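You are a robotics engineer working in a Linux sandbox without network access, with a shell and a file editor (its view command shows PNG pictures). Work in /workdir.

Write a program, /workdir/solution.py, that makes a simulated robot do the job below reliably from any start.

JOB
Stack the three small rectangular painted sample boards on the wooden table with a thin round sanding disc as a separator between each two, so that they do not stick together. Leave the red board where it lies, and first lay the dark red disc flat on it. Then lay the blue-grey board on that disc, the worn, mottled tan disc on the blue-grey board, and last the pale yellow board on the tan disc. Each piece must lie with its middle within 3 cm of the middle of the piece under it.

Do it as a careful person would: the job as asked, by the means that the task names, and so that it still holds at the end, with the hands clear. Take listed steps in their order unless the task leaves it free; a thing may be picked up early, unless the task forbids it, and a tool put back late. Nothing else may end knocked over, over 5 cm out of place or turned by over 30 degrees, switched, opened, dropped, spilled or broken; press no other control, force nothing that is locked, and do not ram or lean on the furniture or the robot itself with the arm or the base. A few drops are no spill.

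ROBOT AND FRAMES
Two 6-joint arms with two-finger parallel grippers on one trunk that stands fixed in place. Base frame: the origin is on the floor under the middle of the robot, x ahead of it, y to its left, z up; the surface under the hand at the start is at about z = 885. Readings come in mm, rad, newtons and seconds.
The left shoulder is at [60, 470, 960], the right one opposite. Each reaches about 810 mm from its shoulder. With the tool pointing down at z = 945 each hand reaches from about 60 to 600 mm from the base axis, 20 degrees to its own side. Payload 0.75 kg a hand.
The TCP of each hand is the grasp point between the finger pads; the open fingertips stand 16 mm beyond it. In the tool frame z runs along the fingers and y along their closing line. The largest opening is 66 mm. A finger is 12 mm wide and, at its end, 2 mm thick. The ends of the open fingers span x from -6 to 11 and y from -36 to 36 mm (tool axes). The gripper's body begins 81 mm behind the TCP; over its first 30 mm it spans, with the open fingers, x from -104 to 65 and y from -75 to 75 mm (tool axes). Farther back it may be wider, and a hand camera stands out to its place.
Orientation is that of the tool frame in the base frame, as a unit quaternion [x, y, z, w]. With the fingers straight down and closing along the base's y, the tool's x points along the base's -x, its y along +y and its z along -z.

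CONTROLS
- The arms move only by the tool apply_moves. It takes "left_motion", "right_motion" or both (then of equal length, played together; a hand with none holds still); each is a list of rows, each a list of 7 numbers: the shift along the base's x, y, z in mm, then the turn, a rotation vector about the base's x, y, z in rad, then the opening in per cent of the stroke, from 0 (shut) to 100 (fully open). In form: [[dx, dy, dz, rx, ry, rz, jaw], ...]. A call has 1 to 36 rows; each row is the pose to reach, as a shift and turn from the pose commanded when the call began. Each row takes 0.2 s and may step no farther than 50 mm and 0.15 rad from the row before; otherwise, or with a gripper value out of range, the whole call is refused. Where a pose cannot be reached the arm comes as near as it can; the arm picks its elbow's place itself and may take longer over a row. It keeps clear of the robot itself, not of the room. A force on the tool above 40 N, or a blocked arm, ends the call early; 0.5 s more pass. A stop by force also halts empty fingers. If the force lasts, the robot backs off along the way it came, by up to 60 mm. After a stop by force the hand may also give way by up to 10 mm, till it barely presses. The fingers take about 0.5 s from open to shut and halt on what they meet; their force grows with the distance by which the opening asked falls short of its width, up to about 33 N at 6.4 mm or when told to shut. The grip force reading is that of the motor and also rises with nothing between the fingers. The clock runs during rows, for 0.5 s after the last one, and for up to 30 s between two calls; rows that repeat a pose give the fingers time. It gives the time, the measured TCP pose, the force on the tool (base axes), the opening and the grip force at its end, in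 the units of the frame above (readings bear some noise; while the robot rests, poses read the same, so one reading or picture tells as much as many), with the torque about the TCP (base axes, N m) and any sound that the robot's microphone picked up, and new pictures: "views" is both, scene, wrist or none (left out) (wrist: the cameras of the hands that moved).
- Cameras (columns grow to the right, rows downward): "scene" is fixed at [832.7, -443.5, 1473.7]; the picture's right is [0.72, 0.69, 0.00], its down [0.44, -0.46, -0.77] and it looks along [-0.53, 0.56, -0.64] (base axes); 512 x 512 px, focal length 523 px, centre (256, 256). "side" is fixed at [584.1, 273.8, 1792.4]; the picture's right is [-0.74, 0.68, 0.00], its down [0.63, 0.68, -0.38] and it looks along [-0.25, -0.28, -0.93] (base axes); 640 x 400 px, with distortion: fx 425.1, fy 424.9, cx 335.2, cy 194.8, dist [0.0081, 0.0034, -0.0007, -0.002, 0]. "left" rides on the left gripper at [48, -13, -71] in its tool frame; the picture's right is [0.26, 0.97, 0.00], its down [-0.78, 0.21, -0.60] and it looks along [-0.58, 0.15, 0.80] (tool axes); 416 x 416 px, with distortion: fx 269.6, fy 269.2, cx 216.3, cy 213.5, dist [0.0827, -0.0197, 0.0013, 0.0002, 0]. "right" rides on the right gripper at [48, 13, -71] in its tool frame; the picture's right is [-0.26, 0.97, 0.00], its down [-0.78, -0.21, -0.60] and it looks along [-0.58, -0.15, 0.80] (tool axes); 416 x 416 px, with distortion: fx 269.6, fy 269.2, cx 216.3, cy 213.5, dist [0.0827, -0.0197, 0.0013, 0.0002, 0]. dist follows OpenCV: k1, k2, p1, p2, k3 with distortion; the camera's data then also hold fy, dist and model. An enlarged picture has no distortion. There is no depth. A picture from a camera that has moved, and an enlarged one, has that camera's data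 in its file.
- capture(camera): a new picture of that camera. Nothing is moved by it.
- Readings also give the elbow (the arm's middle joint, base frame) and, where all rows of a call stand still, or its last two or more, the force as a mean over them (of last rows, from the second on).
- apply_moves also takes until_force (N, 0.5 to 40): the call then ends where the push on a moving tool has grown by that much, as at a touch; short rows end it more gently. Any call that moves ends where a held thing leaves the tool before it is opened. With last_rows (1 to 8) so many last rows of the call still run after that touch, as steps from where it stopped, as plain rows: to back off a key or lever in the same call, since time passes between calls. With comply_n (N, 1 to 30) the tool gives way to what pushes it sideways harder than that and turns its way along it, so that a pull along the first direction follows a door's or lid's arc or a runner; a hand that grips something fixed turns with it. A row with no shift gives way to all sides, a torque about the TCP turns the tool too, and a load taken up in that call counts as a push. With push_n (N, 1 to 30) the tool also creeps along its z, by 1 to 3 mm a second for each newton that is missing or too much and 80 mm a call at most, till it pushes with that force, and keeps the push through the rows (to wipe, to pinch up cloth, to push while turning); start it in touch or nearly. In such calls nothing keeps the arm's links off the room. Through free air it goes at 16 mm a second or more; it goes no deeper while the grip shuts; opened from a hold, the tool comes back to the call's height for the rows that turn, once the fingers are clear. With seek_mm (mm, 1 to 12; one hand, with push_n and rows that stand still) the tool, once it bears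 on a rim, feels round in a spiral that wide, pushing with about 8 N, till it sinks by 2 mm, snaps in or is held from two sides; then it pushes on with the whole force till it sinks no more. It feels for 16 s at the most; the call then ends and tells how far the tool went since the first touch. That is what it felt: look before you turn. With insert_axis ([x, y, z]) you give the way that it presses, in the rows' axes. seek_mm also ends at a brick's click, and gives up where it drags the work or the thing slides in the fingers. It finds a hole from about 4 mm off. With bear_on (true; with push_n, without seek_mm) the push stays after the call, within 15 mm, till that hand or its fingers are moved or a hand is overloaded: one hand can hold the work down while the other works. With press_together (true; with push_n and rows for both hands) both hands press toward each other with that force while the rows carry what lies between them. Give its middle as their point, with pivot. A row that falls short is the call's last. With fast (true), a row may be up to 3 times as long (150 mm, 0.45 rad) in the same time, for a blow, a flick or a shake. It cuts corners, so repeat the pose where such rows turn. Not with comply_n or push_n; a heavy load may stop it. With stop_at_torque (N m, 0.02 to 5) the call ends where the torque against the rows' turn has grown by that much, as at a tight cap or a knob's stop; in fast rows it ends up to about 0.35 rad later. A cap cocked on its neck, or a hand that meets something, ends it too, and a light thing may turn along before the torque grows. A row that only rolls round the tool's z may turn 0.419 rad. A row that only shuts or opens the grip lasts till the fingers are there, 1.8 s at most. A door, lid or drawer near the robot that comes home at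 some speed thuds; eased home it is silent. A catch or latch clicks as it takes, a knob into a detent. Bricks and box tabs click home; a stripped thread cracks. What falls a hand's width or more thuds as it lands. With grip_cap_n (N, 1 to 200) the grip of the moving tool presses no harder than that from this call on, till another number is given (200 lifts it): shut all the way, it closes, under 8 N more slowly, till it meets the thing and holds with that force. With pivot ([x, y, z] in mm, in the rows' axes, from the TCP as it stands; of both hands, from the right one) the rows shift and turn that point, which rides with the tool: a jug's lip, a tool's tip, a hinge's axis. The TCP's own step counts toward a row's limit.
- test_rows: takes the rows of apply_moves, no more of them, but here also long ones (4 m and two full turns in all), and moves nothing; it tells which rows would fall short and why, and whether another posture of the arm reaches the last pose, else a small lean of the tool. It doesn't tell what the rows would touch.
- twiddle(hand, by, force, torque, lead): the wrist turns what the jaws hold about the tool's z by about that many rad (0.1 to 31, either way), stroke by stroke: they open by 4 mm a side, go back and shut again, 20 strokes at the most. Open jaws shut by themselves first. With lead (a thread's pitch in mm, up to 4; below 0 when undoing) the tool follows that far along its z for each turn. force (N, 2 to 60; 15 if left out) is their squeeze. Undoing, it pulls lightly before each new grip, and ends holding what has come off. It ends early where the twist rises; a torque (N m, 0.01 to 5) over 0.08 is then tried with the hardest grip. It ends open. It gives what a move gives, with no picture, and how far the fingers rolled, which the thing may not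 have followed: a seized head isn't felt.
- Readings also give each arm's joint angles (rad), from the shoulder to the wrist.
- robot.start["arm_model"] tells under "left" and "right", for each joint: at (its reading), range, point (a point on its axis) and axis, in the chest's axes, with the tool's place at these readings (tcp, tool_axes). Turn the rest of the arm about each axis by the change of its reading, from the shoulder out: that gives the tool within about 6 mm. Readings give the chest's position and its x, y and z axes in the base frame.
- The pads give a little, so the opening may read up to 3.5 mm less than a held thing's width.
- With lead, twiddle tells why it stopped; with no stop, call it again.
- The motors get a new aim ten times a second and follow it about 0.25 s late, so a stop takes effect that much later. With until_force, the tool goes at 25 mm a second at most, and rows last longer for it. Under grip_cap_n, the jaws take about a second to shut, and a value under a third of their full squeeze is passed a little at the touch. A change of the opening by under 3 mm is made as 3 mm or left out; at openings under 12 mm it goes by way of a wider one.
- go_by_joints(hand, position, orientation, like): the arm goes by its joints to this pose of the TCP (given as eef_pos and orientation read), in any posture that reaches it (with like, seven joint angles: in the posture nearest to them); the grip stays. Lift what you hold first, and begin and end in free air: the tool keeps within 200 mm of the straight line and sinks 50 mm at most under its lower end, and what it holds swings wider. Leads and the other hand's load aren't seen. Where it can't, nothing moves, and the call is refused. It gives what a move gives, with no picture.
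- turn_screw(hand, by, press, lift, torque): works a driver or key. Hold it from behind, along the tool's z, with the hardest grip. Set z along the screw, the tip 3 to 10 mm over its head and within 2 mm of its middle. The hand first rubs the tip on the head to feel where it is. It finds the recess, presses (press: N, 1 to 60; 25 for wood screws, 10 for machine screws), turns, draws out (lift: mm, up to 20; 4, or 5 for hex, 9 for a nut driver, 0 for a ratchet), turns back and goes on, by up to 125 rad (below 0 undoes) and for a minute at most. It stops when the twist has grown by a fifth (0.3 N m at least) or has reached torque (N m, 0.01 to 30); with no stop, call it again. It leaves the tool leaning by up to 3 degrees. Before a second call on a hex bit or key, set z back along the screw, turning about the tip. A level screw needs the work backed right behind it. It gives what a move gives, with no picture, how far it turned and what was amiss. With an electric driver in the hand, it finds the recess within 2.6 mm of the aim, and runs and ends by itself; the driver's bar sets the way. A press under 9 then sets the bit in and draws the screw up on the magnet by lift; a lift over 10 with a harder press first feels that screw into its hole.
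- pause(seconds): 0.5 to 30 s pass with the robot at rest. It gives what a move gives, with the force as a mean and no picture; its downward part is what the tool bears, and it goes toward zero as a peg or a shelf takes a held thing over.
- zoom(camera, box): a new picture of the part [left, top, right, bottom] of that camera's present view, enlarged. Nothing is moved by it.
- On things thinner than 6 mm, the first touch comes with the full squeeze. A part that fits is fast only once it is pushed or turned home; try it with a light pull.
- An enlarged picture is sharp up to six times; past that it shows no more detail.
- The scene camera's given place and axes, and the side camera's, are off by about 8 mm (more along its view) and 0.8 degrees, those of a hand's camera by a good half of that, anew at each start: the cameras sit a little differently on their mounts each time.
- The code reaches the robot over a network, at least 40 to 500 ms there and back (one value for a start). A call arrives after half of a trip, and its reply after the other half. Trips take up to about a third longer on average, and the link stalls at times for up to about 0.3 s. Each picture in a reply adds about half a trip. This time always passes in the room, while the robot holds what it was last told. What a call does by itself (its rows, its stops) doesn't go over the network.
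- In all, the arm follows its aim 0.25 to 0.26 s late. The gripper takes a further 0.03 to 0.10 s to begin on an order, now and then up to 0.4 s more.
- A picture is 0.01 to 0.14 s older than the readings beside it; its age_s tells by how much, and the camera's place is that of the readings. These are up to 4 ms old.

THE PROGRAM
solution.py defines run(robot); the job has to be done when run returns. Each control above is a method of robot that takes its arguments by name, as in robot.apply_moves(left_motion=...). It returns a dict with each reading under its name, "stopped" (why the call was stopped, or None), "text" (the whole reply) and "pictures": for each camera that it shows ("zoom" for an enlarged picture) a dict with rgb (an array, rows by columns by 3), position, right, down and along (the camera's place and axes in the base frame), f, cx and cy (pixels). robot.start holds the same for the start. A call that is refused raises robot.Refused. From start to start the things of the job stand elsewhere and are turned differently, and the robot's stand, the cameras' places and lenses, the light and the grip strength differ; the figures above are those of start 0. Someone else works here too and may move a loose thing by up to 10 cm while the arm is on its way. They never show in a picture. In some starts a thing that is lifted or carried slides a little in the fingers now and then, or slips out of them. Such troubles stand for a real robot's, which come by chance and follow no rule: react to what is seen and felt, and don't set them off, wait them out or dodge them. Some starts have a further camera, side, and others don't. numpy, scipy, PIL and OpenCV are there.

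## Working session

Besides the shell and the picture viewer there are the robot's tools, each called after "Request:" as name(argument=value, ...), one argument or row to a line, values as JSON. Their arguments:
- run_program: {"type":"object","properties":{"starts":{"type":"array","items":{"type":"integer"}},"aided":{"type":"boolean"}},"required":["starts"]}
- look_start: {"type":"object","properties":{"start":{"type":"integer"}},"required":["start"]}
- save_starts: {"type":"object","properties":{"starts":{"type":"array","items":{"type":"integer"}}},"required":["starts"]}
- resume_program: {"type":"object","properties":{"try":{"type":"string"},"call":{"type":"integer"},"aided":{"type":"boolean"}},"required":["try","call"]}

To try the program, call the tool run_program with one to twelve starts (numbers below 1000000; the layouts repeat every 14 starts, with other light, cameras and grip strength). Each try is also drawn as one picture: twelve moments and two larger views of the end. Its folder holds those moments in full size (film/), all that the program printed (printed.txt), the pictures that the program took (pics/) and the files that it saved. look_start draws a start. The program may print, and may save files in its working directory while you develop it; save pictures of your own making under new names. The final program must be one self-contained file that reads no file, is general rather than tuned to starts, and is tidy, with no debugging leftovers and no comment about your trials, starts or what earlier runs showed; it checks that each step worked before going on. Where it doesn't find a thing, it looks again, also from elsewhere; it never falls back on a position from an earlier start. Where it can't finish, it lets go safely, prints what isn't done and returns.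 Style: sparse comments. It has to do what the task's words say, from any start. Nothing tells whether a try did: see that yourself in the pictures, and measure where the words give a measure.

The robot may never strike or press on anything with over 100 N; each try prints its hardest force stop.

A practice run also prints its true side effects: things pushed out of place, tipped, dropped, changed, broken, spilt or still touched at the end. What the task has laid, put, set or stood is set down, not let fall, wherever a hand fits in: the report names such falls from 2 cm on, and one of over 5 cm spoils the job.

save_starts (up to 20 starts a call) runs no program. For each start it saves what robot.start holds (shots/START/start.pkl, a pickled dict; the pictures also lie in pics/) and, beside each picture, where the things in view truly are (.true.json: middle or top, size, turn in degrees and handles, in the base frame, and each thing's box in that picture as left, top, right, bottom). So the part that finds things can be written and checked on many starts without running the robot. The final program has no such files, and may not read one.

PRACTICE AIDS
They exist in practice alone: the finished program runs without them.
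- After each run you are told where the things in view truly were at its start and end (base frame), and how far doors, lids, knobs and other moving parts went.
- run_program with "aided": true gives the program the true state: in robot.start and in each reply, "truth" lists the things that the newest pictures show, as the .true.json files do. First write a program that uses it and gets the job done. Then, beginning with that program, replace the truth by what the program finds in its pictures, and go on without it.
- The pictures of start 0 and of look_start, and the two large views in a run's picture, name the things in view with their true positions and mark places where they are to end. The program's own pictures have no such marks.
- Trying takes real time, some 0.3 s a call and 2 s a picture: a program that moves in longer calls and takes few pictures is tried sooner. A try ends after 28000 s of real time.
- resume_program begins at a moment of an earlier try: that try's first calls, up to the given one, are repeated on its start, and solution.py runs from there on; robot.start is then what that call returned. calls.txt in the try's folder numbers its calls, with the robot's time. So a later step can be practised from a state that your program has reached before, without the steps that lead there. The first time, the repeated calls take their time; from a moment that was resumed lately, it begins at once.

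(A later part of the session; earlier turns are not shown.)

Request:
run_program(
  starts=[501369,600032,600013,600021,600057,600101,600081,600071],
)

```text
start 501369: the program ran to its end; ended at 468 s after 293 calls; force stops 0; side effects: chip was pushed out of place; picture: runs/041_start501369/film.png
truly, at the start (base frame, mm): new sanding disc middle [425.0, 206.0, 886.0], turned -76.0 degrees; brick sample board middle [489.0, 42.0, 888.0], turned 62.0 degrees; slate sample board middle [625.0, 167.0, 888.0], turned 90.0 degrees; used sanding disc middle [440.0, -120.0, 886.0], turned 90.0 degrees; straw sample board middle [599.0, -175.0, 888.0], turned 90.0 degrees
truly, at the end (base frame, mm): new sanding disc middle [347.0, -4.0, 891.0], turned -24.0 degrees; brick sample board middle [412.0, 29.0, 888.0], turned 66.0 degrees; slate sample board middle [625.0, 167.0, 888.0], turned 90.0 degrees; used sanding disc middle [401.0, -164.0, 886.0], turned 96.0 degrees; straw sample board middle [599.0, -175.0, 888.0], turned 90.0 degrees
While at the dark red disc: the dark red disc did not follow the fingertips.
While at the dark red disc: the dark red disc does not overhang enough.
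While at the dark red disc: the dark red disc did not follow the fingertips.
While at the dark red disc: the dark red disc did not follow the fingertips.
Stopped: the dark red disc could not be laid in 12 tries. Not stacked: dark red disc, blue-grey boar

start 600032: the program ran to its end; ended at 314 s after 173 calls; force stops 0; side effects: none; picture: runs/041_start600032/film.png
truly, at the start (base frame, mm): new sanding disc middle [445.0, 236.0, 886.0], turned -121.0 degrees; brick sample board middle [484.0, 69.0, 888.0], turned 103.0 degrees; slate sample board middle [603.0, 208.0, 888.0], turned 90.0 degrees; used sanding disc middle [440.0, -120.0, 886.0], turned 90.0 degrees; straw sample board middle [595.0, -184.0, 888.0], turned 90.0 degrees
truly, at the end (base frame, mm): new sanding disc middle [474.0, 48.0, 892.0], turned -101.0 degrees; brick sample board middle [484.0, 69.0, 888.0], turned 103.0 degrees; slate sample board middle [469.0, 69.0, 896.0], turned 91.0 degrees; used sanding disc middle [481.0, 79.0, 900.0], turned 120.0 degrees; straw sample board middle [482.0, 75.0, 904.0], turned 113.0 degrees
The dark red disc lies 3 mm from the middle of the red board.
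The blue-grey board lies 14 mm from the middle of the dark red disc.
The tan disc lies 15 mm from the middle of the blue-grey board.
The pale yellow board lies 4 mm from the middle of the tan disc.

start 600013: the program ran to its end; ended at 325 s after 181 calls; force stops 0; side effects: none; picture: runs/041_start600013/film.png
truly, at the start (base frame, mm): new sanding disc middle [425.0, 206.0, 886.0], turned -76.0 degrees; brick sample board middle [489.0, 42.0, 888.0], turned 62.0 degrees; slate sample board middle [625.0, 167.0, 888.0], turned 90.0 degrees; used sanding disc middle [440.0, -120.0, 886.0], turned 90.0 degrees; straw sample board middle [599.0, -175.0, 888.0], turned 90.0 degrees
truly, at the end (base frame, mm): new sanding disc middle [493.0, 43.0, 892.0], turned -80.0 degrees; brick sample board middle [489.0, 42.0, 888.0], turned 62.0 degrees; slate sample board middle [493.0, 45.0, 896.0], turned 90.0 degrees; used sanding disc middle [493.0, 43.0, 900.0], turned 130.0 degrees; straw sample board middle [490.0, 44.0, 904.0], turned 101.0 degrees
The dark red disc lies 6 mm from the middle of the red board.
The blue-grey board lies 2 mm from the middle of the dark red disc.
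The tan disc lies 1 mm from the middle of the blue-grey board.
The pale yellow board lies 3 mm from the middle of the tan disc.

start 600021: the program ran to its end; ended at 458 s after 307 calls; force stops 1, the hardest at 40 N; side effects: chip was pushed out of place; picture: runs/041_start600021/film.png
truly, at the start (base frame, mm): new sanding disc middle [446.0, 183.0, 886.0], turned -27.0 degrees; brick sample board middle [485.0, 34.0, 888.0], turned -104.0 degrees; slate sample board middle [630.0, 149.0, 888.0], turned 90.0 degrees; used sanding disc middle [440.0, -170.0, 886.0], turned 90.0 degrees; straw sample board middle [574.0, -194.0, 888.0], turned 90.0 degrees
truly, at the end (base frame, mm): new sanding disc middle [346.0, 8.0, 892.0], turned -19.0 degrees; brick sample board middle [365.0, 15.0, 888.0], turned -109.0 degrees; slate sample board middle [630.0, 149.0, 888.0], turned 90.0 degrees; used sanding disc middle [440.0, -170.0, 886.0], turned 90.0 degrees; straw sample board middle [574.0, -194.0, 888.0], turned 90.0 degrees
While at the dark red disc: the right hand was stopped: stopped in row 4 (right hand): the force on 
NOTE 237 right hand out of reach, approached as far as the arm can: row 2 (row 2: the arm would meet
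While at the dark red disc: the red board is not seen where it lay.
While at the dark red disc: the dark red disc did not follow the fingertips.
Stopped: the dark red disc could not be laid in 12 tries. Not stacked: dark red disc, blue-grey boar

start 600057: the program ran to its end; ended at 247 s after 176 calls; force stops 0; side effects: none; picture: runs/041_start600057/film.png
truly, at the start (base frame, mm): new sanding disc middle [383.0, 120.0, 886.0], turned 96.0 degrees; brick sample board middle [428.0, -22.0, 888.0], turned 73.0 degrees; slate sample board middle [574.0, 112.0, 888.0], turned 90.0 degrees; used sanding disc middle [390.0, -220.0, 886.0], turned 90.0 degrees; straw sample board middle [517.0, -202.0, 888.0], turned 90.0 degrees
truly, at the end (base frame, mm): new sanding disc middle [424.0, -19.0, 892.0], turned 95.0 degrees; brick sample board middle [428.0, -22.0, 888.0], turned 73.0 degrees; slate sample board middle [434.0, -19.0, 896.0], turned 87.0 degrees; used sanding disc middle [430.0, -23.0, 900.0], turned 93.0 degrees; straw sample board middle [429.0, -25.0, 904.0], turned 89.0 degrees
NOTE 153 right hand out of reach, approached as far as the arm can: row 9 (row 9: the arm would meet
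The dark red disc lies 4 mm from the middle of the red board.
The blue-grey board lies 10 mm from the middle of the dark red disc.
The tan disc lies 4 mm from the middle of the blue-grey board.
The pale yellow board lies 3 mm from the middle of the tan disc.

start 600101: the program ran to its end; ended at 727 s after 451 calls; force stops 0; side effects: disc used doesn't lie flat; picture: runs/041_start600101/film.png
truly, at the start (base frame, mm): new sanding disc middle [459.0, 181.0, 886.0], turned 176.0 degrees; brick sample board middle [488.0, 37.0, 888.0], turned 75.0 degrees; slate sample board middle [619.0, 180.0, 888.0], turned 90.0 degrees; used sanding disc middle [440.0, -120.0, 886.0], turned 90.0 degrees; straw sample board middle [568.0, -150.0, 888.0], turned 90.0 degrees
truly, at the end (base frame, mm): new sanding disc middle [394.0, 97.0, 892.0], turned 176.0 degrees; brick sample board middle [494.0, 35.0, 888.0], turned 76.0 degrees; slate sample board middle [374.0, 86.0, 888.0], turned 79.0 degrees; used sanding disc middle [352.0, 149.0, 893.0], turned 95.0 degrees; straw sample board middle [568.0, -150.0, 888.0], turned 90.0 degrees
While at the blue-grey board: the blue-grey board does not overhang enough.
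While at the tan disc: the tan disc does not overhang enough.
While at the tan disc: the tan disc did not follow the fingertips.
While at the tan disc: the tan disc did not follow the fingertips.
While at the tan disc: the tan disc did not follow the fingertips.
While at the tan disc: the left hand cannot reach the stack.
While at the tan disc: the left hand cannot reach the stack.
While at the tan disc: the tan disc did not follow the fingertips.
While at the tan disc: the tan disc did not follow the fingertips.
While at the tan disc: the left hand cannot reach the stack.
Stopped: the tan disc could not be laid in 12 tries. Not stacked: tan disc, pale yellow board.

start 600081: the program ran to its end; ended at 279 s after 190 calls; force stops 0; side effects: none; picture: runs/041_start600081/film.png
truly, at the start (base frame, mm): new sanding disc middle [369.0, 310.0, 886.0], turned 15.0 degrees; brick sample board middle [420.0, 105.0, 888.0], turned -102.0 degrees; slate sample board middle [526.0, 343.0, 888.0], turned 90.0 degrees; used sanding disc middle [390.0, -20.0, 886.0], turned 90.0 degrees; straw sample board middle [530.0, -7.0, 888.0], turned 90.0 degrees
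truly, at the end (base frame, mm): new sanding disc middle [419.0, 106.0, 892.0], turned 10.0 degrees; brick sample board middle [420.0, 105.0, 888.0], turned -102.0 degrees; slate sample board middle [417.0, 106.0, 896.0], turned 88.0 degrees; used sanding disc middle [417.0, 106.0, 900.0], turned 125.0 degrees; straw sample board middle [414.0, 106.0, 904.0], turned 113.0 degrees
The dark red disc lies 2 mm from the middle of the red board.
The blue-grey board lies 2 mm from the middle of the dark red disc.
The tan disc lies 1 mm from the middle of the blue-grey board.
The pale yellow board lies 3 mm from the middle of the tan disc.

start 600071: the program ran to its end; ended at 321 s after 228 calls; force stops 0; side effects: none; picture: runs/041_start600071/film.png
truly, at the start (base frame, mm): new sanding disc middle [383.0, 120.0, 886.0], turned 96.0 degrees; brick sample board middle [428.0, -22.0, 888.0], turned 73.0 degrees; slate sample board middle [574.0, 112.0, 888.0], turned 90.0 degrees; used sanding disc middle [390.0, -220.0, 886.0], turned 90.0 degrees; straw sample board middle [517.0, -202.0, 888.0], turned 90.0 degrees
truly, at the end (base frame, mm): new sanding disc middle [434.0, -23.0, 892.0], turned 96.0 degrees; brick sample board middle [428.0, -22.0, 888.0], turned 73.0 degrees; slate sample board middle [433.0, -24.0, 896.0], turned 90.0 degrees; used sanding disc middle [430.0, -24.0, 900.0], turned 90.0 degrees; straw sample board middle [429.0, -24.0, 904.0], turned 88.0 degrees
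While at the blue-grey board: the blue-grey board does not overhang enough.
The dark red disc lies 7 mm from the middle of the red board.
The blue-grey board lies 1 mm from the middle of the dark red disc.
The tan disc lies 3 mm from the middle of the blue-grey board.
The pale yellow board lies 1 mm from the middle of the tan disc.
```

```bash
cd /workdir && sed -n 1,110p runs/041_start501369/log.txt | grep -v -E '^\[[0-9]+ [0-9]+s\] press' | cut -c1-230
```

```text
[3 10s]    find red board 0.87 0.88
[3 10s]    find dark red disc 0.90 1.00
[3 10s]    find blue-grey board 0.86 0.85
[3 10s]    find tan disc 0.70 0.99
[3 10s]    find pale yellow board 0.92 0.89
[4 10s] height red board 1.05 0.95
[5 10s] height dark red disc -1.04 1.00
[6 10s] height blue-grey board 1.36 1.00
[7 10s] height tan disc 4.11 0.94
[8 10s] height pale yellow board 4.33 1.00
[8 10s]    find red board 0.88 0.85
[8 10s]    find dark red disc 0.90 1.00
[8 10s]    find blue-grey board 0.86 0.84
[8 10s]    find tan disc 0.71 0.98
[8 10s]    find pale yellow board 0.92 0.88
[8 10s] start fit [-10.7  -0.5  -0.1] [-1.9  4.1  2.4] (0.97 0.94)
[8 10s] start fit [-8.7  2.5  1. ] [ 1.7  2.4 -1.1] (0.03 0.99 0.98)
[8 10s] shift [-9.7  1.   1.4]
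[11 10s] edge 298.18 8.00 297.43 8.00
[12 10s]    find dark red disc 0.90 1.00
[12 10s]    find blue-grey board 0.86 0.88
[12 10s]    find tan disc 0.69 0.98
[12 10s]    find pale yellow board 0.92 0.88
[12 10s]    find red board 0.88 0.85
[13 10s]    find dark red disc 0.87 0.65
[13 10s] review new=[423.1 209.6 886. ] slate=[625.4 170.9 888. ] used=[ 434.5 -120.9  886. ] straw=[ 594.5 -174.9  888. ] brick=[485.1  44.5 888. ]
[13 10s] stroke [14.  0.  0.] ([320. 195. 887.])
[15 27s]    find dark red disc 0.87 0.60
[15 27s] hover [-0.7  2.7 53.4] new=[423.1 209.4 886. ]
[24 38s] drag [390.6 197.5 897.6] strain [ -5.2  -1.4 -12.1] [12.7 -8.6  6.2]
[25 40s] drag [351.  189.4 897.7] strain [ -7.2  -0.6 -12.5] [12.3 -8.3  6.9]
[26 40s]    find dark red disc 1.01 0.60
[26 40s] dragged [350.5 196.2 887. ] new=[346.9 190.5 886. ]
[27 42s] drag [325.4 188.2 897.7] strain [ -6.4   1.2 -12.4] [12.7 -8.4  7. ]
[30 47s]    find dark red disc 0.86 0.72
[30 47s] at edge 22.17 new=[321.1 191.2 886. ]
[31 47s] wrist [-12.  -15.1   5. ] [ 0.6 -2.1 -6.9] (1.00 1.00) x [ 9.9 16.3 -5.6]
[33 50s] wrist [ -9.8 -15.8   4.8] [ 0.8 -1.8 -7. ] (0.93 1.00) x [-2.2  0.7  0.3]
[36 57s] lifted
[37 59s] shut 0.80 26.90 (0.00 20.30) depth 33.00
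[39 60s] held [0.2 0.8 0.5] [ 0.7 -0.9 -0.7] (0.82) 0.80 26.90 new=[362.7 190.9 936. ] tilt 28
[41 64s]    find red board 0.72 0.77
[41 64s] target brick=[485.6  44.3 888. ]
[43 67s] held [-2.2 -0.4  3.9] [ 0. -1. -0.] (0.82) 0.80 27.20 new=[477.1  45.3 939.3] tilt 27
[45 70s] down -0.00 [-0.2 -0.3  0.3]
[46 73s] opened depth 33.10
[46 73s] lower by [17.9  1.1 -7.4]
[47 76s] low [-0.7  2.   2.2]
[48 79s] back [-47.3  -1.2  -1. ]
[51 85s]    find dark red disc 0.84 0.91
[51 85s]    find blue-grey board 0.85 0.84
[51 85s]    find tan disc 0.68 0.98
[51 85s]    find pale yellow board 0.92 0.88
[51 85s]    find red board 0.48 0.50
[51 85s] covered top brick=[ 550.4 -322.8  888. ]
[52 85s]    find dark red disc 0.81 0.53
[52 85s] review new=[491.4  52.4 886. ] slate=[625.3 170.9 888. ] used=[ 434.5 -120.9  886. ] straw=[ 594.5 -174.9  888. ] brick=[ 550.4 -322.8  888. ]
[52 85s] stroke [-34.5 -10.4  -0. ] ([419.7  30.7 887. ])
[54 94s]    find dark red disc 0.81 0.53
[54 94s] hover [ 0.  -1.2 50.9] new=[492.8  54.2 886. ]
[61 104s] drag [392.5  20.1 899.4] strain [-2.7  0.6 -8.4] [ 8.9 18.6 -0.2]
[62 104s]    find dark red disc 0.44 0.21
[63 104s] dragged [443.8  30.8 887. ] new=None
While at the dark red disc: the dark red disc did not follow the fingertips.
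[65 110s]    find dark red disc 0.87 0.95
[65 110s]    find blue-grey board 0.85 0.85
[65 110s]    find tan disc 0.68 0.99
[65 110s]    find pale yellow board 0.92 0.86
[65 110s]    find red board 0.48 0.52
[66 110s]    find dark red disc 0.82 0.50
[66 110s] review new=[455.4  38.4 886. ] slate=[625.3 170.9 888. ] used=[ 434.5 -120.9  886. ] straw=[ 594.5 -174.9  888. ] brick=[ 541.5 -322.8  888. ]
[66 110s] stroke [-34.7  -9.7  -0. ] ([383.2  18.2 887. ])
[68 118s]    find dark red disc 0.81 0.47
[68 118s] hover [ 2.1 -2.2 51.9] new=[455.5  38.4 886. ]
[76 129s] drag [355.6   8.6 896.7] strain [-2.   0.5 -5.2] [ 8.7 19.9 -1.5]
[78 129s]    find dark red disc 0.73 0.53
[78 129s] dragged [406.7  18.4 887. ] new=[455.1  21.  886. ]
[79 131s] drag [329.1   5.9 896.1] strain [-12.5   2.7 -15.4] [11.3 14.9  4.7]
[82 137s]    find dark red disc 0.87 0.96
[82 137s]    find blue-grey board 0.85 0.86
[82 137s]    find tan disc 0.68 0.98
[82 137s]    find pale yellow board 0.92 0.86
[82 137s]    find red board 0.48 0.50
[83 137s]    find dark red disc 0.83 0.51
[83 137s] review new=[447.1  38.1 886. ] slate=[625.3 170.9 888. ] used=[ 434.5 -120.9  886. ] straw=[ 594.5 -174.9  888. ] brick=[ 541.9 -322.8  888. ]
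[83 137s] stroke [14.  0.  0.] ([318.4   0.  887. ])
[85 146s]    find dark red disc 0.80 0.45
[85 146s] hover [ 0.6 -3.3 51.6] new=[447.3  38.  886. ]
[92 155s] drag [414.2  24.4 903.3] strain [ -4.3   0.8 -12.3] [11.  18.2  0.8]
[93 157s] drag [380.1  10.8 901.3] strain [ -5.7   0.9 -12.9] [ 8.5 16.9  1.5]
[94 158s] drag [343.3  -0.3 900.6] strain [ -5.9   0.3 -16.8] [ 9.  15.5  2.9]
[95 158s]    find dark red disc 0.67 0.41
[95 158s] dragged [349.9   2.1 887. ] new=[367.6  10.  886. ]
[96 160s] drag [311.6  -0.6 899. ] strain [ -7.3   0.3 -17.8] [ 7.9 14.3  3. ]
[99 166s]    find dark red disc 0.70 0.48
```

View /workdir/runs/041_start501369/film.png

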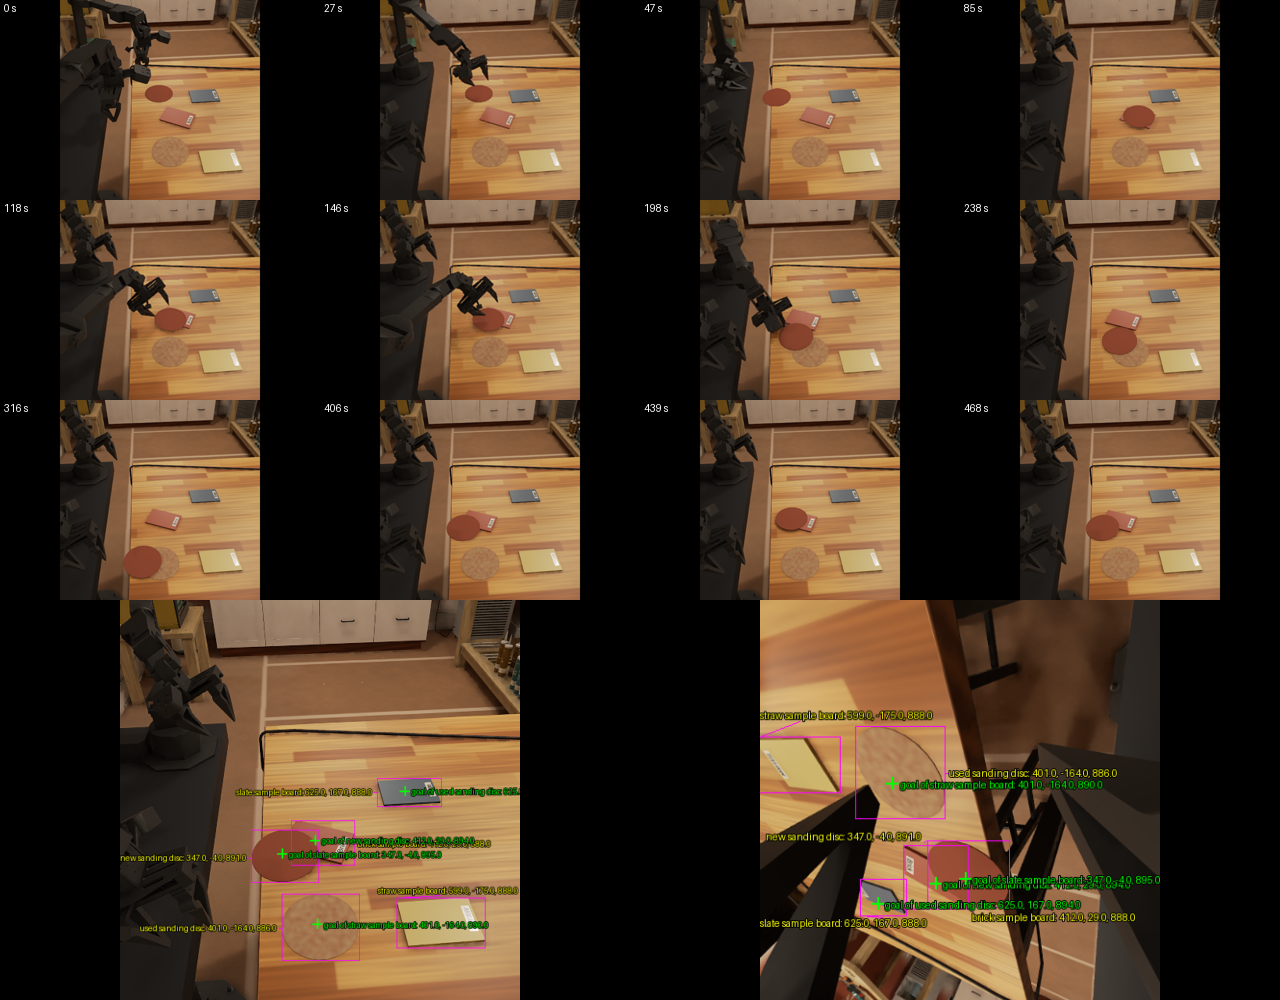

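```bash
cd /workdir && grep -v -E '^\[[0-9]+ [0-9]+s\] (press|drag )' runs/041_start600021/log.txt | sed -n 16,62p | cut -c1-230; echo ======; grep -v -E '^\[[0-9]+ [0-9]+s\] (press|drag )' runs/041_start600101/log.txt | sed -n 16,175p | cut -c1-230
```

```text
[8 10s] start fit [22.9 21.1 -1.3] [-0.9 -0.3 -0.6] (0.00 1.00 0.96)
[8 10s] start fit [27.6 25.6  0.5] [ 1.   1.3 -3.9] (0.97 1.00)
[8 10s] shift [25.3 23.4 -2.2]
[11 10s] edge 299.34 4.00 299.21 3.11
[12 10s]    find dark red disc 0.97 1.00
[12 10s]    find blue-grey board 0.92 0.99
[12 10s]    find tan disc 0.94 0.89
[12 10s]    find pale yellow board 0.95 1.00
[12 10s]    find red board 0.87 0.54
[13 10s]    find dark red disc 0.98 0.67
[13 10s] review new=[447.  183.3 886. ] slate=[633.1 150.9 888. ] used=[ 438.5 -174.7  886. ] straw=[ 574.9 -196.7  888. ] brick=[487.7  32.  888. ]
[13 10s] stroke [14.  0.  0.] ([320.8 195.  887. ])
[15 24s]    find dark red disc 0.94 0.67
[15 24s] hover [-0.1  3.1 52.3] new=[447.1 183.3 886. ]
[25 35s]    find dark red disc 0.93 0.65
[25 35s] dragged [352.5 194.5 887. ] new=[349.7 193.4 886. ]
[29 42s]    find dark red disc 0.98 0.66
[29 42s] at edge 21.01 new=[320.8 193.8 886. ]
[30 42s] wrist [ 3.  -0.6  3.8] [ 0.3 -1.5 -0. ] (0.93 1.00) x [-3.1  0.6 -3.7]
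[32 43s] wrist [ 3.4 -0.9  4.2] [ 0.3 -1.5 -0. ] (0.91 1.00) x [-0.4  0.3 -0.5]
[35 50s] lifted
[36 52s] shut 0.80 33.30 (0.00 26.00) depth 33.00
[38 54s] held [ 1.1  1.1 -0.9] [-1.1  2.4  1.1] (0.92) 0.80 32.50 new=[363.4 196.4 935.3] tilt 30
[40 57s]    find red board 0.72 0.82
[40 57s] target brick=[485.5  33.1 888. ]
[42 59s] held [-1.5  0.6 -2.8] [-0.2 -1.9  0.2] (0.90) 0.80 32.90 new=[479.   34.2 934. ] tilt 26
[44 62s] down -0.00 [ 0.1  0.  -1.1]
[45 65s] opened depth 31.62
[45 65s] lower by [ 17.4   0.9 -11.3]
[46 67s] low [-1.6 -0.6 -0.2]
[47 70s] back [-44.1  -1.3   0.5]
[50 76s]    find dark red disc 0.87 0.65
[50 76s]    find blue-grey board 0.92 0.99
[50 76s]    find tan disc 0.94 0.90
[50 76s]    find pale yellow board 0.94 1.00
[50 76s]    find red board 0.50 0.36
[50 76s]    find red board 0.44 0.51
[50 76s] covered top brick=[ 363.9 -334.6  888. ]
[51 76s]    find dark red disc 0.88 0.51
[51 76s] review new=[478.3  29.6 886. ] slate=[633.1 150.9 888. ] used=[ 438.5 -174.7  886. ] straw=[ 574.9 -196.7  888. ] brick=[ 363.9 -334.6  888. ]
[51 76s] stroke [-33.7 -12.7   0. ] ([408.1   3.1 887. ])
[53 84s]    find dark red disc 0.87 0.43
[53 84s] hover [-0.2 -3.  49.6] new=[479.9  31.  886. ]
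[61 93s]    find dark red disc 0.82 0.59
[61 93s] dragged [430.    3.3 887. ] new=[448.   12.7 886. ]
[65 101s]    find dark red disc 0.74 0.67
[65 101s]    find blue-grey board 0.92 0.99
======
[11 17s] start fit [-13.2  -7.    3.6] [ 0.9 -0.4 -0.1] (0.56 1.00 0.76 0.81 0.96)
[11 17s] start fit [ -8.4 -10.4  -0.2] [-1.3 -1.8  2.8] (0.05 0.94 0.99)
[11 17s] shift [-10.8  -8.7  -2.1]
[14 17s] edge 301.68 8.00 301.31 7.11
[15 17s]    find dark red disc 0.94 1.00
[15 17s]    find blue-grey board 0.91 0.69
[15 17s]    find tan disc 0.91 0.95
[15 17s]    find pale yellow board 0.89 0.98
[15 17s]    find red board 0.84 0.61
[16 17s]    find dark red disc 0.95 0.78
[16 17s] review new=[459.6 176.  886. ] slate=[620.  171.7 888. ] used=[ 438.6 -126.4  886. ] straw=[ 566.9 -160.9  888. ] brick=[488.   36.1 888. ]
[16 17s] stroke [14.  0.  0.] ([323.7 195.  887. ])
[18 35s]    find dark red disc 0.94 0.78
[18 35s] hover [-1.3  0.4 52.7] new=[459.6 176.  886. ]
[29 49s]    find dark red disc 0.93 0.80
[29 49s] dragged [355.6 192.3 887. ] new=[354.1 193.9 886. ]
[33 56s]    find dark red disc 0.95 0.85
[33 56s] at edge 24.21 new=[326.9 192.1 886. ]
[34 56s] wrist [ 1.7 -2.3  0.1] [-0.7  0.2  0.7] (1.00 1.00) x [-1.7  2.3 -0.1]
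[36 59s] wrist [ 1.9 -1.9  0.7] [-0.7  0.2  0.7] (0.92 1.00) x [-0.2 -0.4 -0.6]
[40 67s] lifted
[41 69s] shut 0.70 33.00 (0.00 25.50) depth 33.00
[43 71s] held [-0.7 -4.3 -1.9] [-0.6 -0.5  0.6] (0.91) 0.70 32.50 new=[366.5 188.8 934. ] tilt 28
[45 75s]    find red board 0.73 0.80
[45 75s] target brick=[487.4  29.5 888. ]
[47 78s] held [ 0.2 -0.2  1.9] [-0.1  0.2  0.1] (0.83) 0.70 32.80 new=[482.3  30.  936.7] tilt 29
[49 81s] down -0.00 [0.8 1.4 0.5]
[50 84s] opened depth 32.69
[50 84s] lower by [ 16.5  -5.6 -12.4]
[51 87s] low [-1.7 -0.1 -1.2]
[52 90s] back [-46.2  -0.3   0.5]
[55 96s]    find dark red disc 0.85 0.69
[55 96s]    find blue-grey board 0.91 0.69
[55 96s]    find tan disc 0.90 0.92
[55 96s]    find pale yellow board 0.89 0.99
[55 96s]    find red board 0.57 0.64
[55 96s] covered top brick=[489.3  36.1 888. ]
[56 96s]    find dark red disc 0.85 0.70
[56 96s] laid [-1.7 -3.1  2. ] new=[485.6  26.5 892. ]
[56 96s] review new=[485.6  26.5 892. ] slate=[620.  171.8 888. ] used=[ 438.6 -126.5  886. ] straw=[ 566.8 -160.9  888. ] brick=[487.4  29.5 888. ]
[56 96s] stroke [14.  0.  0.] ([322.7 195.  891. ])
[58 106s]    find blue-grey board 0.92 0.88
[58 106s] hover [ 1.2  3.4 51.5] slate=[619.9 172.2 888. ]
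[72 126s]    find blue-grey board 0.80 0.75
[72 126s] dragged [368.2 188.6 891. ] slate=[363.9 191.4 888. ]
[76 133s]    find blue-grey board 0.94 0.81
[76 133s] at edge 39.33 slate=[342.  187.2 888. ]
While at the blue-grey board: the blue-grey board does not overhang enough.
[78 136s]    find blue-grey board 0.90 0.71
[78 136s]    find tan disc 0.91 0.94
[78 136s]    find pale yellow board 0.89 0.98
[78 136s]    find dark red disc 0.86 0.72
[79 136s]    find blue-grey board 0.94 0.81
[79 136s] review new=[485.9  27.2 892. ] slate=[342.  187.2 888. ] used=[ 438.5 -126.4  886. ] straw=[ 566.9 -160.8  888. ] brick=[487.6  30.2 888. ]
[79 136s] stroke [14.  0.  0.] ([322.6 187.2 891. ])
[81 142s]    find blue-grey board 0.93 0.80
[81 142s] hover [-0.2  4.  56.3] slate=[342.  187.2 888. ]
[89 151s]    find blue-grey board 0.85 0.64
[89 151s] dragged [342.  187.2 891. ] slate=[342.5 187.1 888. ]
[93 158s]    find blue-grey board 0.94 0.81
[93 158s] at edge 24.17 slate=[326.8 187.  888. ]
[94 158s] wrist [ 1.2 -0.5  0.9] [-0.8  0.6  0.3] (0.97 1.00) x [-1.2  0.5 -0.9]
[96 161s] wrist [ 2.4 -1.2  1. ] [-0.9  0.4  0.4] (0.98 0.94) x [-1.2  0.8 -0.1]
[100 169s] lifted
[101 172s] shut 4.90 32.60 (0.00 25.80) depth 33.00
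[103 174s] held [-1.3 -2.7 -2.1] [-0.4 -1.2  0.5] (0.92) 4.90 33.10 slate=[366.6 186.  931.5] tilt 27
[105 177s]    find dark red disc 0.75 0.53
[105 177s] target new=[486.   27.4 892. ]
[107 180s] held [-0.8 -1.3  1.1] [-0.4  0.4  0.1] (0.90) 4.90 32.50 slate=[477.4  25.1 939.1] tilt 29
[109 183s] down -0.00 [ 0.   0.1 -0.6]
[110 186s] opened depth 33.11
[110 186s] lower by [13.3 -2.7 -9.7]
[111 188s] low [ 0.5  0.1 -2.4]
[112 191s] back [-46.6   0.6   0.3]
[115 197s]    find blue-grey board 0.90 0.92
[115 197s]    find tan disc 0.90 0.94
[115 197s]    find pale yellow board 0.89 0.99
[115 197s] covered top new=None
[116 197s] under [ 3.5  0.3 -0. ] (0.46) new=[489.5  27.7 892. ]
[116 197s]    find blue-grey board 0.94 0.98
[116 197s] laid [-4.3 -0.8  6. ] slate=[485.2  26.9 896. ]
[116 197s] review new=[489.5  27.7 892. ] slate=[485.2  26.9 896. ] used=[ 438.7 -126.5  886. ] straw=[ 566.9 -160.8  888. ] brick=[487.7  30.5 888. ]
[116 197s] stroke [14.  0.  0.] ([ 321.1 -165.   887. ])
[118 205s]    find tan disc 0.93 0.97
[118 205s] hover [ 0.  -4.8 51.1] used=[ 438.3 -129.4  886. ]
[129 219s]    find tan disc 0.83 0.86
[129 219s] dragged [ 352. -159.  887.] used=[ 349.6 -161.5  886. ]
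[133 226s]    find tan disc 0.94 0.95
[133 226s] at edge 23.28 used=[ 323.5 -158.3  886. ]
[134 226s] wrist [ -4.4 -15.1  -7.2] [ 0.9  2.5 -3.8] (0.94 1.00) x [ 3.1 15.5  7.1]
[136 228s] wrist [ -2.7 -17.3  -6.3] [ 1.2  2.5 -3.6] (0.95 1.00) x [-1.7  2.2 -0.9]
[139 236s] lifted
[140 238s] shut 0.70 32.90 (0.00 25.30) depth 33.00
[142 240s] held [ 0.8 -2.3 -1.7] [-0.2 -0.2  0.2] (0.85) 0.70 33.00 used=[ 367.9 -159.5  935.3] tilt 28
[144 243s]    find blue-grey board 0.79 0.80
[144 243s] target slate=[485.2  27.  896. ]
[146 246s] held [ 2.3  1.1 -1. ] [-0.1  0.3 -0. ] (0.82) 0.70 32.60 used=[479.9  28.9 941.1] tilt 29
[148 250s] down 12.00 [ 0.2 -0.6 -0.6]
[149 252s] opened depth 31.46
[149 252s] lower by [ 18.1   2.8 -10. ]
[150 254s] low [-0.2  0.7  1.2]
[151 258s] back [-44.3  -9.    4.1]
[154 264s]    find tan disc 0.92 0.86
[154 264s]    find pale yellow board 0.89 1.00
[154 264s]    find blue-grey board 0.42 0.57
[154 264s] covered top slate=[606.9 630.5 896. ]
[155 264s] under [-0.1  0.4  0. ] (0.25) new=[489.4  28.2 892. ]
[155 264s] left behind [121.7 603.6  -0. ] new=None
[156 264s]    find tan disc 0.95 0.48
[156 264s] review new=[611.2 631.4 892. ] slate=[606.9 630.5 896. ] used=[481.6  17.6 886. ] straw=[ 566.7 -160.9  888. ] brick=[609.4 634.1 888. ]
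[156 264s] stroke [14.  0.  0.] ([322.8  75.  887. ])
[158 273s]    find tan disc 0.92 0.47
[158 273s] hover [ 0.9  2.6 52.7] used=[481.7  17.5 886. ]
[167 286s]    find tan disc 0.67 0.20
[167 286s] dragged [353.5  72.1 887. ] used=[363.2  70.5 886. ]
[171 293s]    find tan disc 0.65 0.23
[172 293s]    find tan disc 0.81 0.20
[172 293s] at edge 56.79 used=[358.6  75.3 886. ]
While at the tan disc: the tan disc does not overhang enough.
[174 297s]    find tan disc 0.85 0.68
[174 297s]    find pale yellow board 0.89 1.00
[174 297s]    find blue-grey board 0.42 0.59
[175 297s]    find tan disc 0.82 0.09
[175 297s] review new=[611.2 631.8 892. ] slate=[606.9 631.  896. ] used=[362.2  75.  886. ] straw=[ 566.6 -160.8  888. ] brick=[609.4 634.5 888. ]
[175 297s] stroke [ 68.2 -26.   -2. ] ([322.9  90.  887. ])
[177 302s]    find tan disc 0.81 0.14
[177 302s] hover [-110.7   45.7  104.6] used=[362.8  75.8 886. ]
[178 302s] wrist [  7.1 -15.9  -3.4] [0.7 5.8 2.3] (0.99 0.45) x [-6.8 16.2  2.5]
[180 305s] wrist [  5.8 -15.3  -1.4] [1.  6.9 2.6] (0.90 0.42) x [ 1.4 -0.6 -2. ]
[188 316s]    find tan disc 0.47 0.30
[189 316s] dragged [343.5  89.3 887. ] used=None
While at the tan disc: the tan disc did not follow the fingertips.
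[191 322s]    find tan disc 0.87 0.71
[191 322s]    find pale yellow board 0.89 0.99
[191 322s]    find blue-grey board 0.46 0.60
[192 322s] under [ 0.6  0.1 -0. ] (0.00) new=[611.8 631.9 892. ]
[192 322s] left behind [-201.3 -576.8    0. ] new=None
[193 322s]    find tan disc 0.80 0.31
[193 322s] laid [-64.   48.3   2. ] used=[341.6 102.5 900. ]
[193 322s] off [-67.8  33.1 -11.7] 48.54 used=[337.9  87.3 886.3] tilt 6
[193 322s] review new=[409.9  55.  892. ] slate=[405.6  54.2 896. ] used=[337.9  87.3 886.3] tilt 6 straw=[ 566.6 -160.8  888. ] brick=[408.1  57.8 888. ]
[193 322s] shove left [317.7  11.9 885. ] [347.3 123.  885. ] -14.91
[195 327s]    find tan disc 0.87 0.18
[195 327s] hover [-17.  108.1  99.9] used=[334.7  86.1 886.3]
[196 327s] wrist [-2.4 -7.3 -5.8] [-1.2  0.8  1.8] (0.93 0.54) x [2.6 7.1 5.9]
[198 330s] wrist [-2.  -7.  -5.5] [-1.   0.7  1.4] (0.91 0.55) x [-0.5 -0.3 -0.2]
[209 344s] skim from [ 0.1 -0.2  0. ]
[210 350s] skim to [-1.9 -0.  -0.8] [  6.8 -15.9  -3.4]
[213 355s]    find tan disc 0.92 0.95
[213 355s]    find pale yellow board 0.90 1.00
[213 355s]    find blue-grey board 0.82 0.67
[214 355s]    find tan disc 0.95 0.86
[214 355s] review new=[415.2  53.5 892. ] slate=[410.9  52.7 896. ] used=[361.9 194.9 886. ] straw=[ 566.7 -160.9  888. ] brick=[413.4  56.2 888. ]
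[214 355s] stroke [73.  0. -2.] ([323.7 194.9 887. ])
[216 361s]    find tan disc 0.95 0.83
[216 361s] hover [-119.4   21.8   97.7] used=[361.9 194.9 886. ]
[217 361s] wrist [ 0.4 -1.9 -2.3] [-0.7  0.3  1. ] (0.88 0.94) x [-0.4  1.9  2.3]
[219 364s] wrist [ 1.3 -2.2 -0.1] [-0.6  0.5  0.8] (0.83 0.91) x [-1.   0.3 -2.2]
[229 376s]    find tan disc 0.47 0.36
[230 376s] dragged [347.7 194.4 887. ] used=None
```

```bash
cd /workdir && grep -v -E '^\[[0-9]+ [0-9]+s\] (press|drag )' runs/041_start600032/log.txt | sed -n 16,100p | cut -c1-230; cat runs/041_start600057/log.txt | grep -B8 -A8 NOTE | cut -c1-330
```

```text
[11 17s] start fit [-14.5  -8.6  -1.8] [ 4.3 -1.3  0.5] (0.74 1.00 0.93 0.92 0.96)
[11 17s] start fit [-13.7  -3.7  -1.8] [-0.9 -3.6  0.8] (0.99 0.97)
[11 17s] shift [-14.1  -6.1   2.8]
[14 17s] edge 303.34 4.00 302.96 4.89
[15 17s]    find dark red disc 0.98 1.00
[15 17s]    find blue-grey board 0.92 0.76
[15 17s]    find tan disc 0.96 0.99
[15 17s]    find pale yellow board 0.95 1.00
[15 17s]    find red board 0.90 0.84
[16 17s]    find dark red disc 0.98 0.86
[16 17s] review new=[447.7 241.6 886. ] slate=[605.4 213.2 888. ] used=[ 440.6 -118.8  886. ] straw=[ 596.  -182.9  888. ] brick=[484.1  72.4 888. ]
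[16 17s] stroke [14.  0.  0.] ([324.9 195.  887. ])
[18 36s]    find dark red disc 0.96 0.72
[18 36s] hover [-1.3  1.  50.5] new=[447.7 241.5 886. ]
[28 49s]    find dark red disc 0.94 0.66
[28 49s] dragged [356.5 198.7 887. ] new=[350.5 192.5 886. ]
[32 56s]    find dark red disc 0.98 0.74
[32 56s] at edge 20.71 new=[324.6 192.8 886. ]
[33 56s] wrist [ -5.1  14.7 -10.5] [-0.3  3.7  2.2] (1.00 1.00) x [  3.9 -14.9  10.7]
[35 59s] wrist [-3.4 15.7 -9.7] [-0.5  3.5  2.1] (0.94 1.00) x [-1.7 -1.  -0.8]
[38 66s] lifted
[39 69s] shut 0.80 32.20 (0.00 23.00) depth 33.00
[41 71s] held [ 0.5 -0.1 -0. ] [-0.3 -0.1  0.3] (0.89) 0.80 32.30 new=[366.4 191.8 934.9] tilt 28
[43 74s]    find red board 0.71 0.80
[43 74s] target brick=[486.2  72.4 888. ]
[45 77s] held [ 3.2 -3.4  0.5] [-0.1 -0.2  0.1] (0.89) 0.80 32.00 new=[482.3  69.3 935.5] tilt 28
[47 80s] down -0.00 [-0.6 -0.   0.1]
[48 82s] opened depth 32.52
[48 82s] lower by [18.8  0.1 -9.2]
[49 85s] low [-0.2  0.4  1.5]
[50 88s] back [-44.7  -0.7   2.8]
[53 94s]    find dark red disc 0.92 0.89
[53 94s]    find blue-grey board 0.92 0.76
[53 94s]    find tan disc 0.97 0.99
[53 94s]    find pale yellow board 0.95 1.00
[53 94s]    find red board 0.55 0.47
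[53 94s] covered top brick=None
[54 94s]    find dark red disc 0.94 0.92
[54 94s] laid [-1.6 -2.7  2. ] new=[484.6  69.7 892. ]
[54 94s] review new=[484.6  69.7 892. ] slate=[605.4 213.2 888. ] used=[ 440.6 -118.8  886. ] straw=[ 596.  -182.9  888. ] brick=[486.2  72.4 888. ]
[54 94s] stroke [14.  0.  0.] ([323.9 195.  891. ])
[56 105s]    find blue-grey board 0.93 0.97
[56 105s] hover [-1.5  2.5 50.5] slate=[606.8 212.9 888. ]
[70 125s]    find blue-grey board 0.80 0.74
[70 125s] dragged [368.5 196.  891. ] slate=[354.6 191.1 888. ]
[74 133s]    find blue-grey board 0.94 0.98
[74 133s] at edge 20.33 slate=[324.2 191.  888. ]
[75 133s] wrist [-6.7 15.5 -9.3] [-0.3  3.7  2.2] (0.97 1.00) x [  5.5 -15.8   9.6]
[77 135s] wrist [-4.5 16.  -9. ] [-0.6  3.5  2.4] (0.96 1.00) x [-2.2 -0.5 -0.4]
[80 142s] lifted
[81 146s] shut 5.10 32.30 (0.00 24.60) depth 33.00
[83 148s] held [ 2.   1.8 -2.6] [ 0.2 -0.6  0.5] (0.90) 5.10 32.10 slate=[368.1 191.8 933.4] tilt 27
[85 151s]    find dark red disc 0.69 0.72
[85 151s] target new=[484.7  69.6 892. ]
[87 154s] held [ 2.4 -5.1  1.1] [-0.9  0.  -0.9] (0.90) 5.10 31.70 slate=[480.9  63.9 940.2] tilt 28
[89 157s] down -0.00 [0.1 1.5 0.3]
[90 159s] opened depth 29.95
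[90 159s] lower by [ 13.9   0.6 -10.1]
[91 161s] low [-0.6  0.6  0.8]
[92 164s] back [-43.   -1.3   4. ]
[95 170s]    find blue-grey board 0.93 0.86
[95 170s]    find tan disc 0.97 0.99
[95 170s]    find pale yellow board 0.95 1.00
[95 170s] covered top new=None
[96 170s] under [ 1.6 -4.  -0. ] (0.13) new=[486.3  65.5 892. ]
[96 170s]    find blue-grey board 0.95 0.98
[96 170s] laid [-13.5   2.1   6. ] slate=[471.2  71.7 896. ]
[96 170s] review new=[484.7  69.6 892. ] slate=[471.2  71.7 896. ] used=[ 440.6 -119.   886. ] straw=[ 596.  -182.9  888. ] brick=[486.3  72.2 888. ]
[96 170s] stroke [14.  0.  0.] ([ 323.2 -165.   887. ])
[98 177s]    find tan disc 0.89 0.62
[98 177s] hover [-0.8 -2.  51.7] used=[ 440.6 -117.7  886. ]
[107 190s]    find tan disc 0.80 0.69
[107 190s] dragged [ 353.5 -160.5  887. ] used=[ 350.4 -162.3  886. ]
[111 197s]    find tan disc 0.97 0.94
[111 197s] at edge 22.94 used=[ 325.1 -162.5  886. ]
[112 197s] wrist [  4.8 -14.2  -5.9] [-0.4  1.5 -5.1] (0.93 1.00) x [-6.2 13.6  5.9]
[114 200s] wrist [  7.2 -15.8  -4.1] [-0.1  1.6 -5.3] (0.89 1.00) x [-2.4  1.6 -1.8]
[117 207s] lifted
[118 210s] shut 0.80 32.10 (0.00 24.90) depth 33.00
[120 211s] held [ 0.8 -0.1 -4.6] [ 0.6  0.3 -0.6] (0.92) 0.80 31.90 used=[ 366.4 -161.1  932.6] tilt 28
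[122 215s]    find blue-grey board 0.59 0.67
[122 215s] target slate=[471.4  71.7 896. ]
[124 218s] held [10.1  1.   8.5] [ 1.1 -0.2 -0.8] (0.82) 0.80 32.30 used=[474.5  68.6 950.8] tilt 28
[126 222s] down 36.00 [-0.3  0.3 -0. ]
[127 225s] opened depth 30.12
[145 204s] drag [ 476.3 -194.4  906.4] strain [ -4.5   1.4 -12.3] [14.2  8.7  3.4]
[146 205s] drag [ 432.  -193.7  906.4] strain [ -4.8   0.7 -13.7] [12.8  9.3  4.2]
[147 207s] drag [ 389.4 -192.9  906.2] strain [ -7.1   0.8 -14.8] [12.9  8.6  6.9]
[148 208s] drag [ 345.5 -191.2  906. ] strain [ -7.9   0.3 -14.8] [11.5  8.6  8.2]
[149 210s] drag [ 297.9 -188.4  905.9] strain [ -9.1  -0.6 -14.4] [12.   8.3  8.9]
[150 210s]    find pale yellow board 0.80 0.79
[150 210s] dragged [ 310.1 -194.7  891. ] straw=[ 295.  -196.5  888. ]
[151 211s] drag [ 273.7 -187.6  905.8] strain [ -9.7  -0.8 -13.5] [11.6  9.4 10.4]
NOTE 153 right hand out of reach, approached as far as the arm can: row 9 (row 9: the arm would meet the robot's body; short by 5.0 mm and 0.0 rad)
[154 215s]    find pale yellow board 0.95 0.94
[154 215s] at edge 23.33 straw=[ 269.4 -196.4  888. ]
[155 215s] wrist [-1.7  0.1  2.9] [-2.5 -1.6  2.1] (0.92 0.90) x [ 1.7 -0.1 -2.9]
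[157 217s] wrist [-0.6 -0.3  2.7] [-2.6 -1.5  1.9] (0.89 0.88) x [-1.1  0.4  0.2]
[160 224s] lifted
[161 226s] shut 5.00 26.70 (0.00 21.00) depth 33.00
[163 227s] held [ 1.2 -0.8 -0.5] [-1.2  0.8  0.1] (0.94) 5.00 26.60 straw=[ 311.8 -194.3  937.2] tilt 29
[165 230s]    find tan disc 0.76 0.74
```

```bash
cd /workdir && cat dev/sheet.py; ls runs/041_start600032/pics | grep png | tr '\n' ' '; grep -v -E '^\[[0-9]+ [0-9]+s\] (press|drag )' runs/041_start600032/log.txt | sed -n 100,150p | cut -c1-230
```

```text
import sys,glob,cv2,numpy as np,os
# usage: sheet.py run_prefix [pattern ...] -> view/a.png
run=sorted(glob.glob(f'/workdir/runs/{sys.argv[1]}*'))[-1] if sys.argv[1]!='last' else sorted(glob.glob('/workdir/runs/*'))[-1]
size=int(os.environ.get('S',384)); cols=int(os.environ.get('C',4))
fs=[]
for pat in sys.argv[2:]: fs+=sorted(glob.glob(f'{run}/{pat}' if '/' in pat else f'{run}/pics/{pat}.png'))
ims=[]
for f in fs:
    im=cv2.imread(f); k=size/max(im.shape[:2]); im=cv2.resize(im,None,fx=k,fy=k,interpolation=cv2.INTER_AREA)
    im=(255*(im/255.)**0.75).astype(np.uint8)
    im=np.pad(im,((0,size-im.shape[0]),(0,size-im.shape[1]),(0,0))); cv2.putText(im,os.path.basename(f)[:-4],(4,14),0,.5,(0,255,0),1); ims.append(im)
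while len(ims)%cols: ims.append(np.zeros_like(ims[0]))
cv2.imwrite('/workdir/view/a.png',np.vstack([np.hstack(ims[i:i+cols]) for i in range(0,len(ims),cols)]))
000_left.png 000_right.png 000_scene.png 000_side.png 006_left.png 009_scene.png 010_zoom.png 011_zoom.png 012_zoom.png 013_zoom.png 014_zoom.png 016_scene.png 017_zoom.png 018_zoom.png 019_scene.png 020_zoom.png 023_zoom.png 035_zoom.png 040_zoom.png 041_left.png 044_left.png 051_zoom.png 054_zoom.png 056_zoom.png 067_scene.png 068_zoom.png 071_zoom.png 088_zoom.png 093_zoom.png 094_left.png 096_left.png 104_zoom.png 106_zoom.png 108_zoom.png 118_scene.png 119_zoom.png 121_zoom.png 132_zoom.png 136_zoom.png 137_right.png 140_right.png 147_zoom.png 149_zoom.png 151_zoom.png 161_scene.png 162_zoom.png 164_zoom.png 177_zoom.png 182_zoom.png 183_right.png 185_right.png 192_zoom.png 194_zoom.png 197_zoom.png 206_scene.png 207_zoom.png [127 225s] opened depth 30.12
[127 225s] lower by [15.3 11.8 -7.7]
[128 228s] low [0.9 0.4 1.8]
[129 231s] back [-35.6 -24.8   4.7]
[132 238s]    find tan disc 0.93 0.84
[132 238s]    find pale yellow board 0.95 1.00
[132 238s] covered top slate=None
[133 238s]    find tan disc 0.96 0.89
[133 238s] laid [2.2 5.4 2. ] used=[473.6  77.  900. ]
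[133 238s] review new=[484.8  69.5 892. ] slate=[471.4  71.7 896. ] used=[473.6  77.  900. ] straw=[ 596.  -182.9  888. ] brick=[486.4  72.2 888. ]
[133 238s] stroke [14.  0.  0.] ([ 322. -195.  891.])
[135 246s]    find pale yellow board 0.86 0.55
[135 246s] hover [-1.2 -2.4 50.6] straw=[ 595.7 -182.9  888. ]
[147 265s]    find pale yellow board 0.77 0.73
[147 265s] dragged [ 367.1 -192.3  891. ] straw=[ 359.7 -194.5  888. ]
[151 272s]    find pale yellow board 0.96 0.95
[151 272s] at edge 26.03 straw=[ 328.1 -192.4  888. ]
[152 272s] wrist [  3.5 -16.   -5.4] [-0.2  1.9 -4.4] (0.97 0.97) x [-5.  15.6  5.3]
[154 275s] wrist [  5.5 -17.   -3.8] [ 0.3  1.6 -4.9] (0.97 0.97) x [-1.9  1.  -1.6]
[157 282s] lifted
[158 286s] shut 5.10 31.80 (0.00 25.30) depth 31.07
[160 288s] held [ 1.1  1.8 -5.1] [ 0.1  0.5 -0.6] (0.93) 5.10 32.20 straw=[ 370.  -190.5  931.5] tilt 29
[162 292s]    find tan disc 0.66 0.62
[162 292s] target used=[473.5  76.9 900. ]
[164 295s] held [8.7 2.8 3.1] [0.9 0.8 0.9] (0.85) 5.10 32.10 straw=[475.5  76.9 949. ] tilt 29
[166 298s] down 24.00 [ 0.4 -1.6 -0.6]
[167 301s] opened depth 27.70
[167 301s] lower by [ 10.8   9.4 -10.5]
[168 302s] low [-0.5 -1.6  0.5]
[169 306s] back [-38.1 -13.4   5.6]
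[172 312s]    find pale yellow board 0.92 0.85
[172 312s] covered top used=None
[173 312s] under [9.2 4.7 0. ] (0.67) used=[482.7  81.6 900. ]
[173 312s]    find pale yellow board 0.94 1.00
[173 312s] laid [ 1.5 -3.5  6. ] straw=[484.3  78.1 904. ]
[173 312s] review new=[484.8  69.4 892. ] slate=[471.3  71.5 896. ] used=[482.7  81.6 900. ] straw=[484.3  78.1 904. ] brick=[486.4  72.1 888. ]
The dark red disc lies 3 mm from the middle of the red board.
The blue-grey board lies 14 mm from the middle of the dark red disc.
The tan disc lies 15 mm from the middle of the blue-grey board.
The pale yellow board lies 4 mm from the middle of the tan disc.
```

```bash
cd /workdir && S=420 C=3 python3 dev/sheet.py 041_start600032 068_zoom 108_zoom 119_zoom 151_zoom 162_zoom 207_zoom
```

```text
(no output)
```

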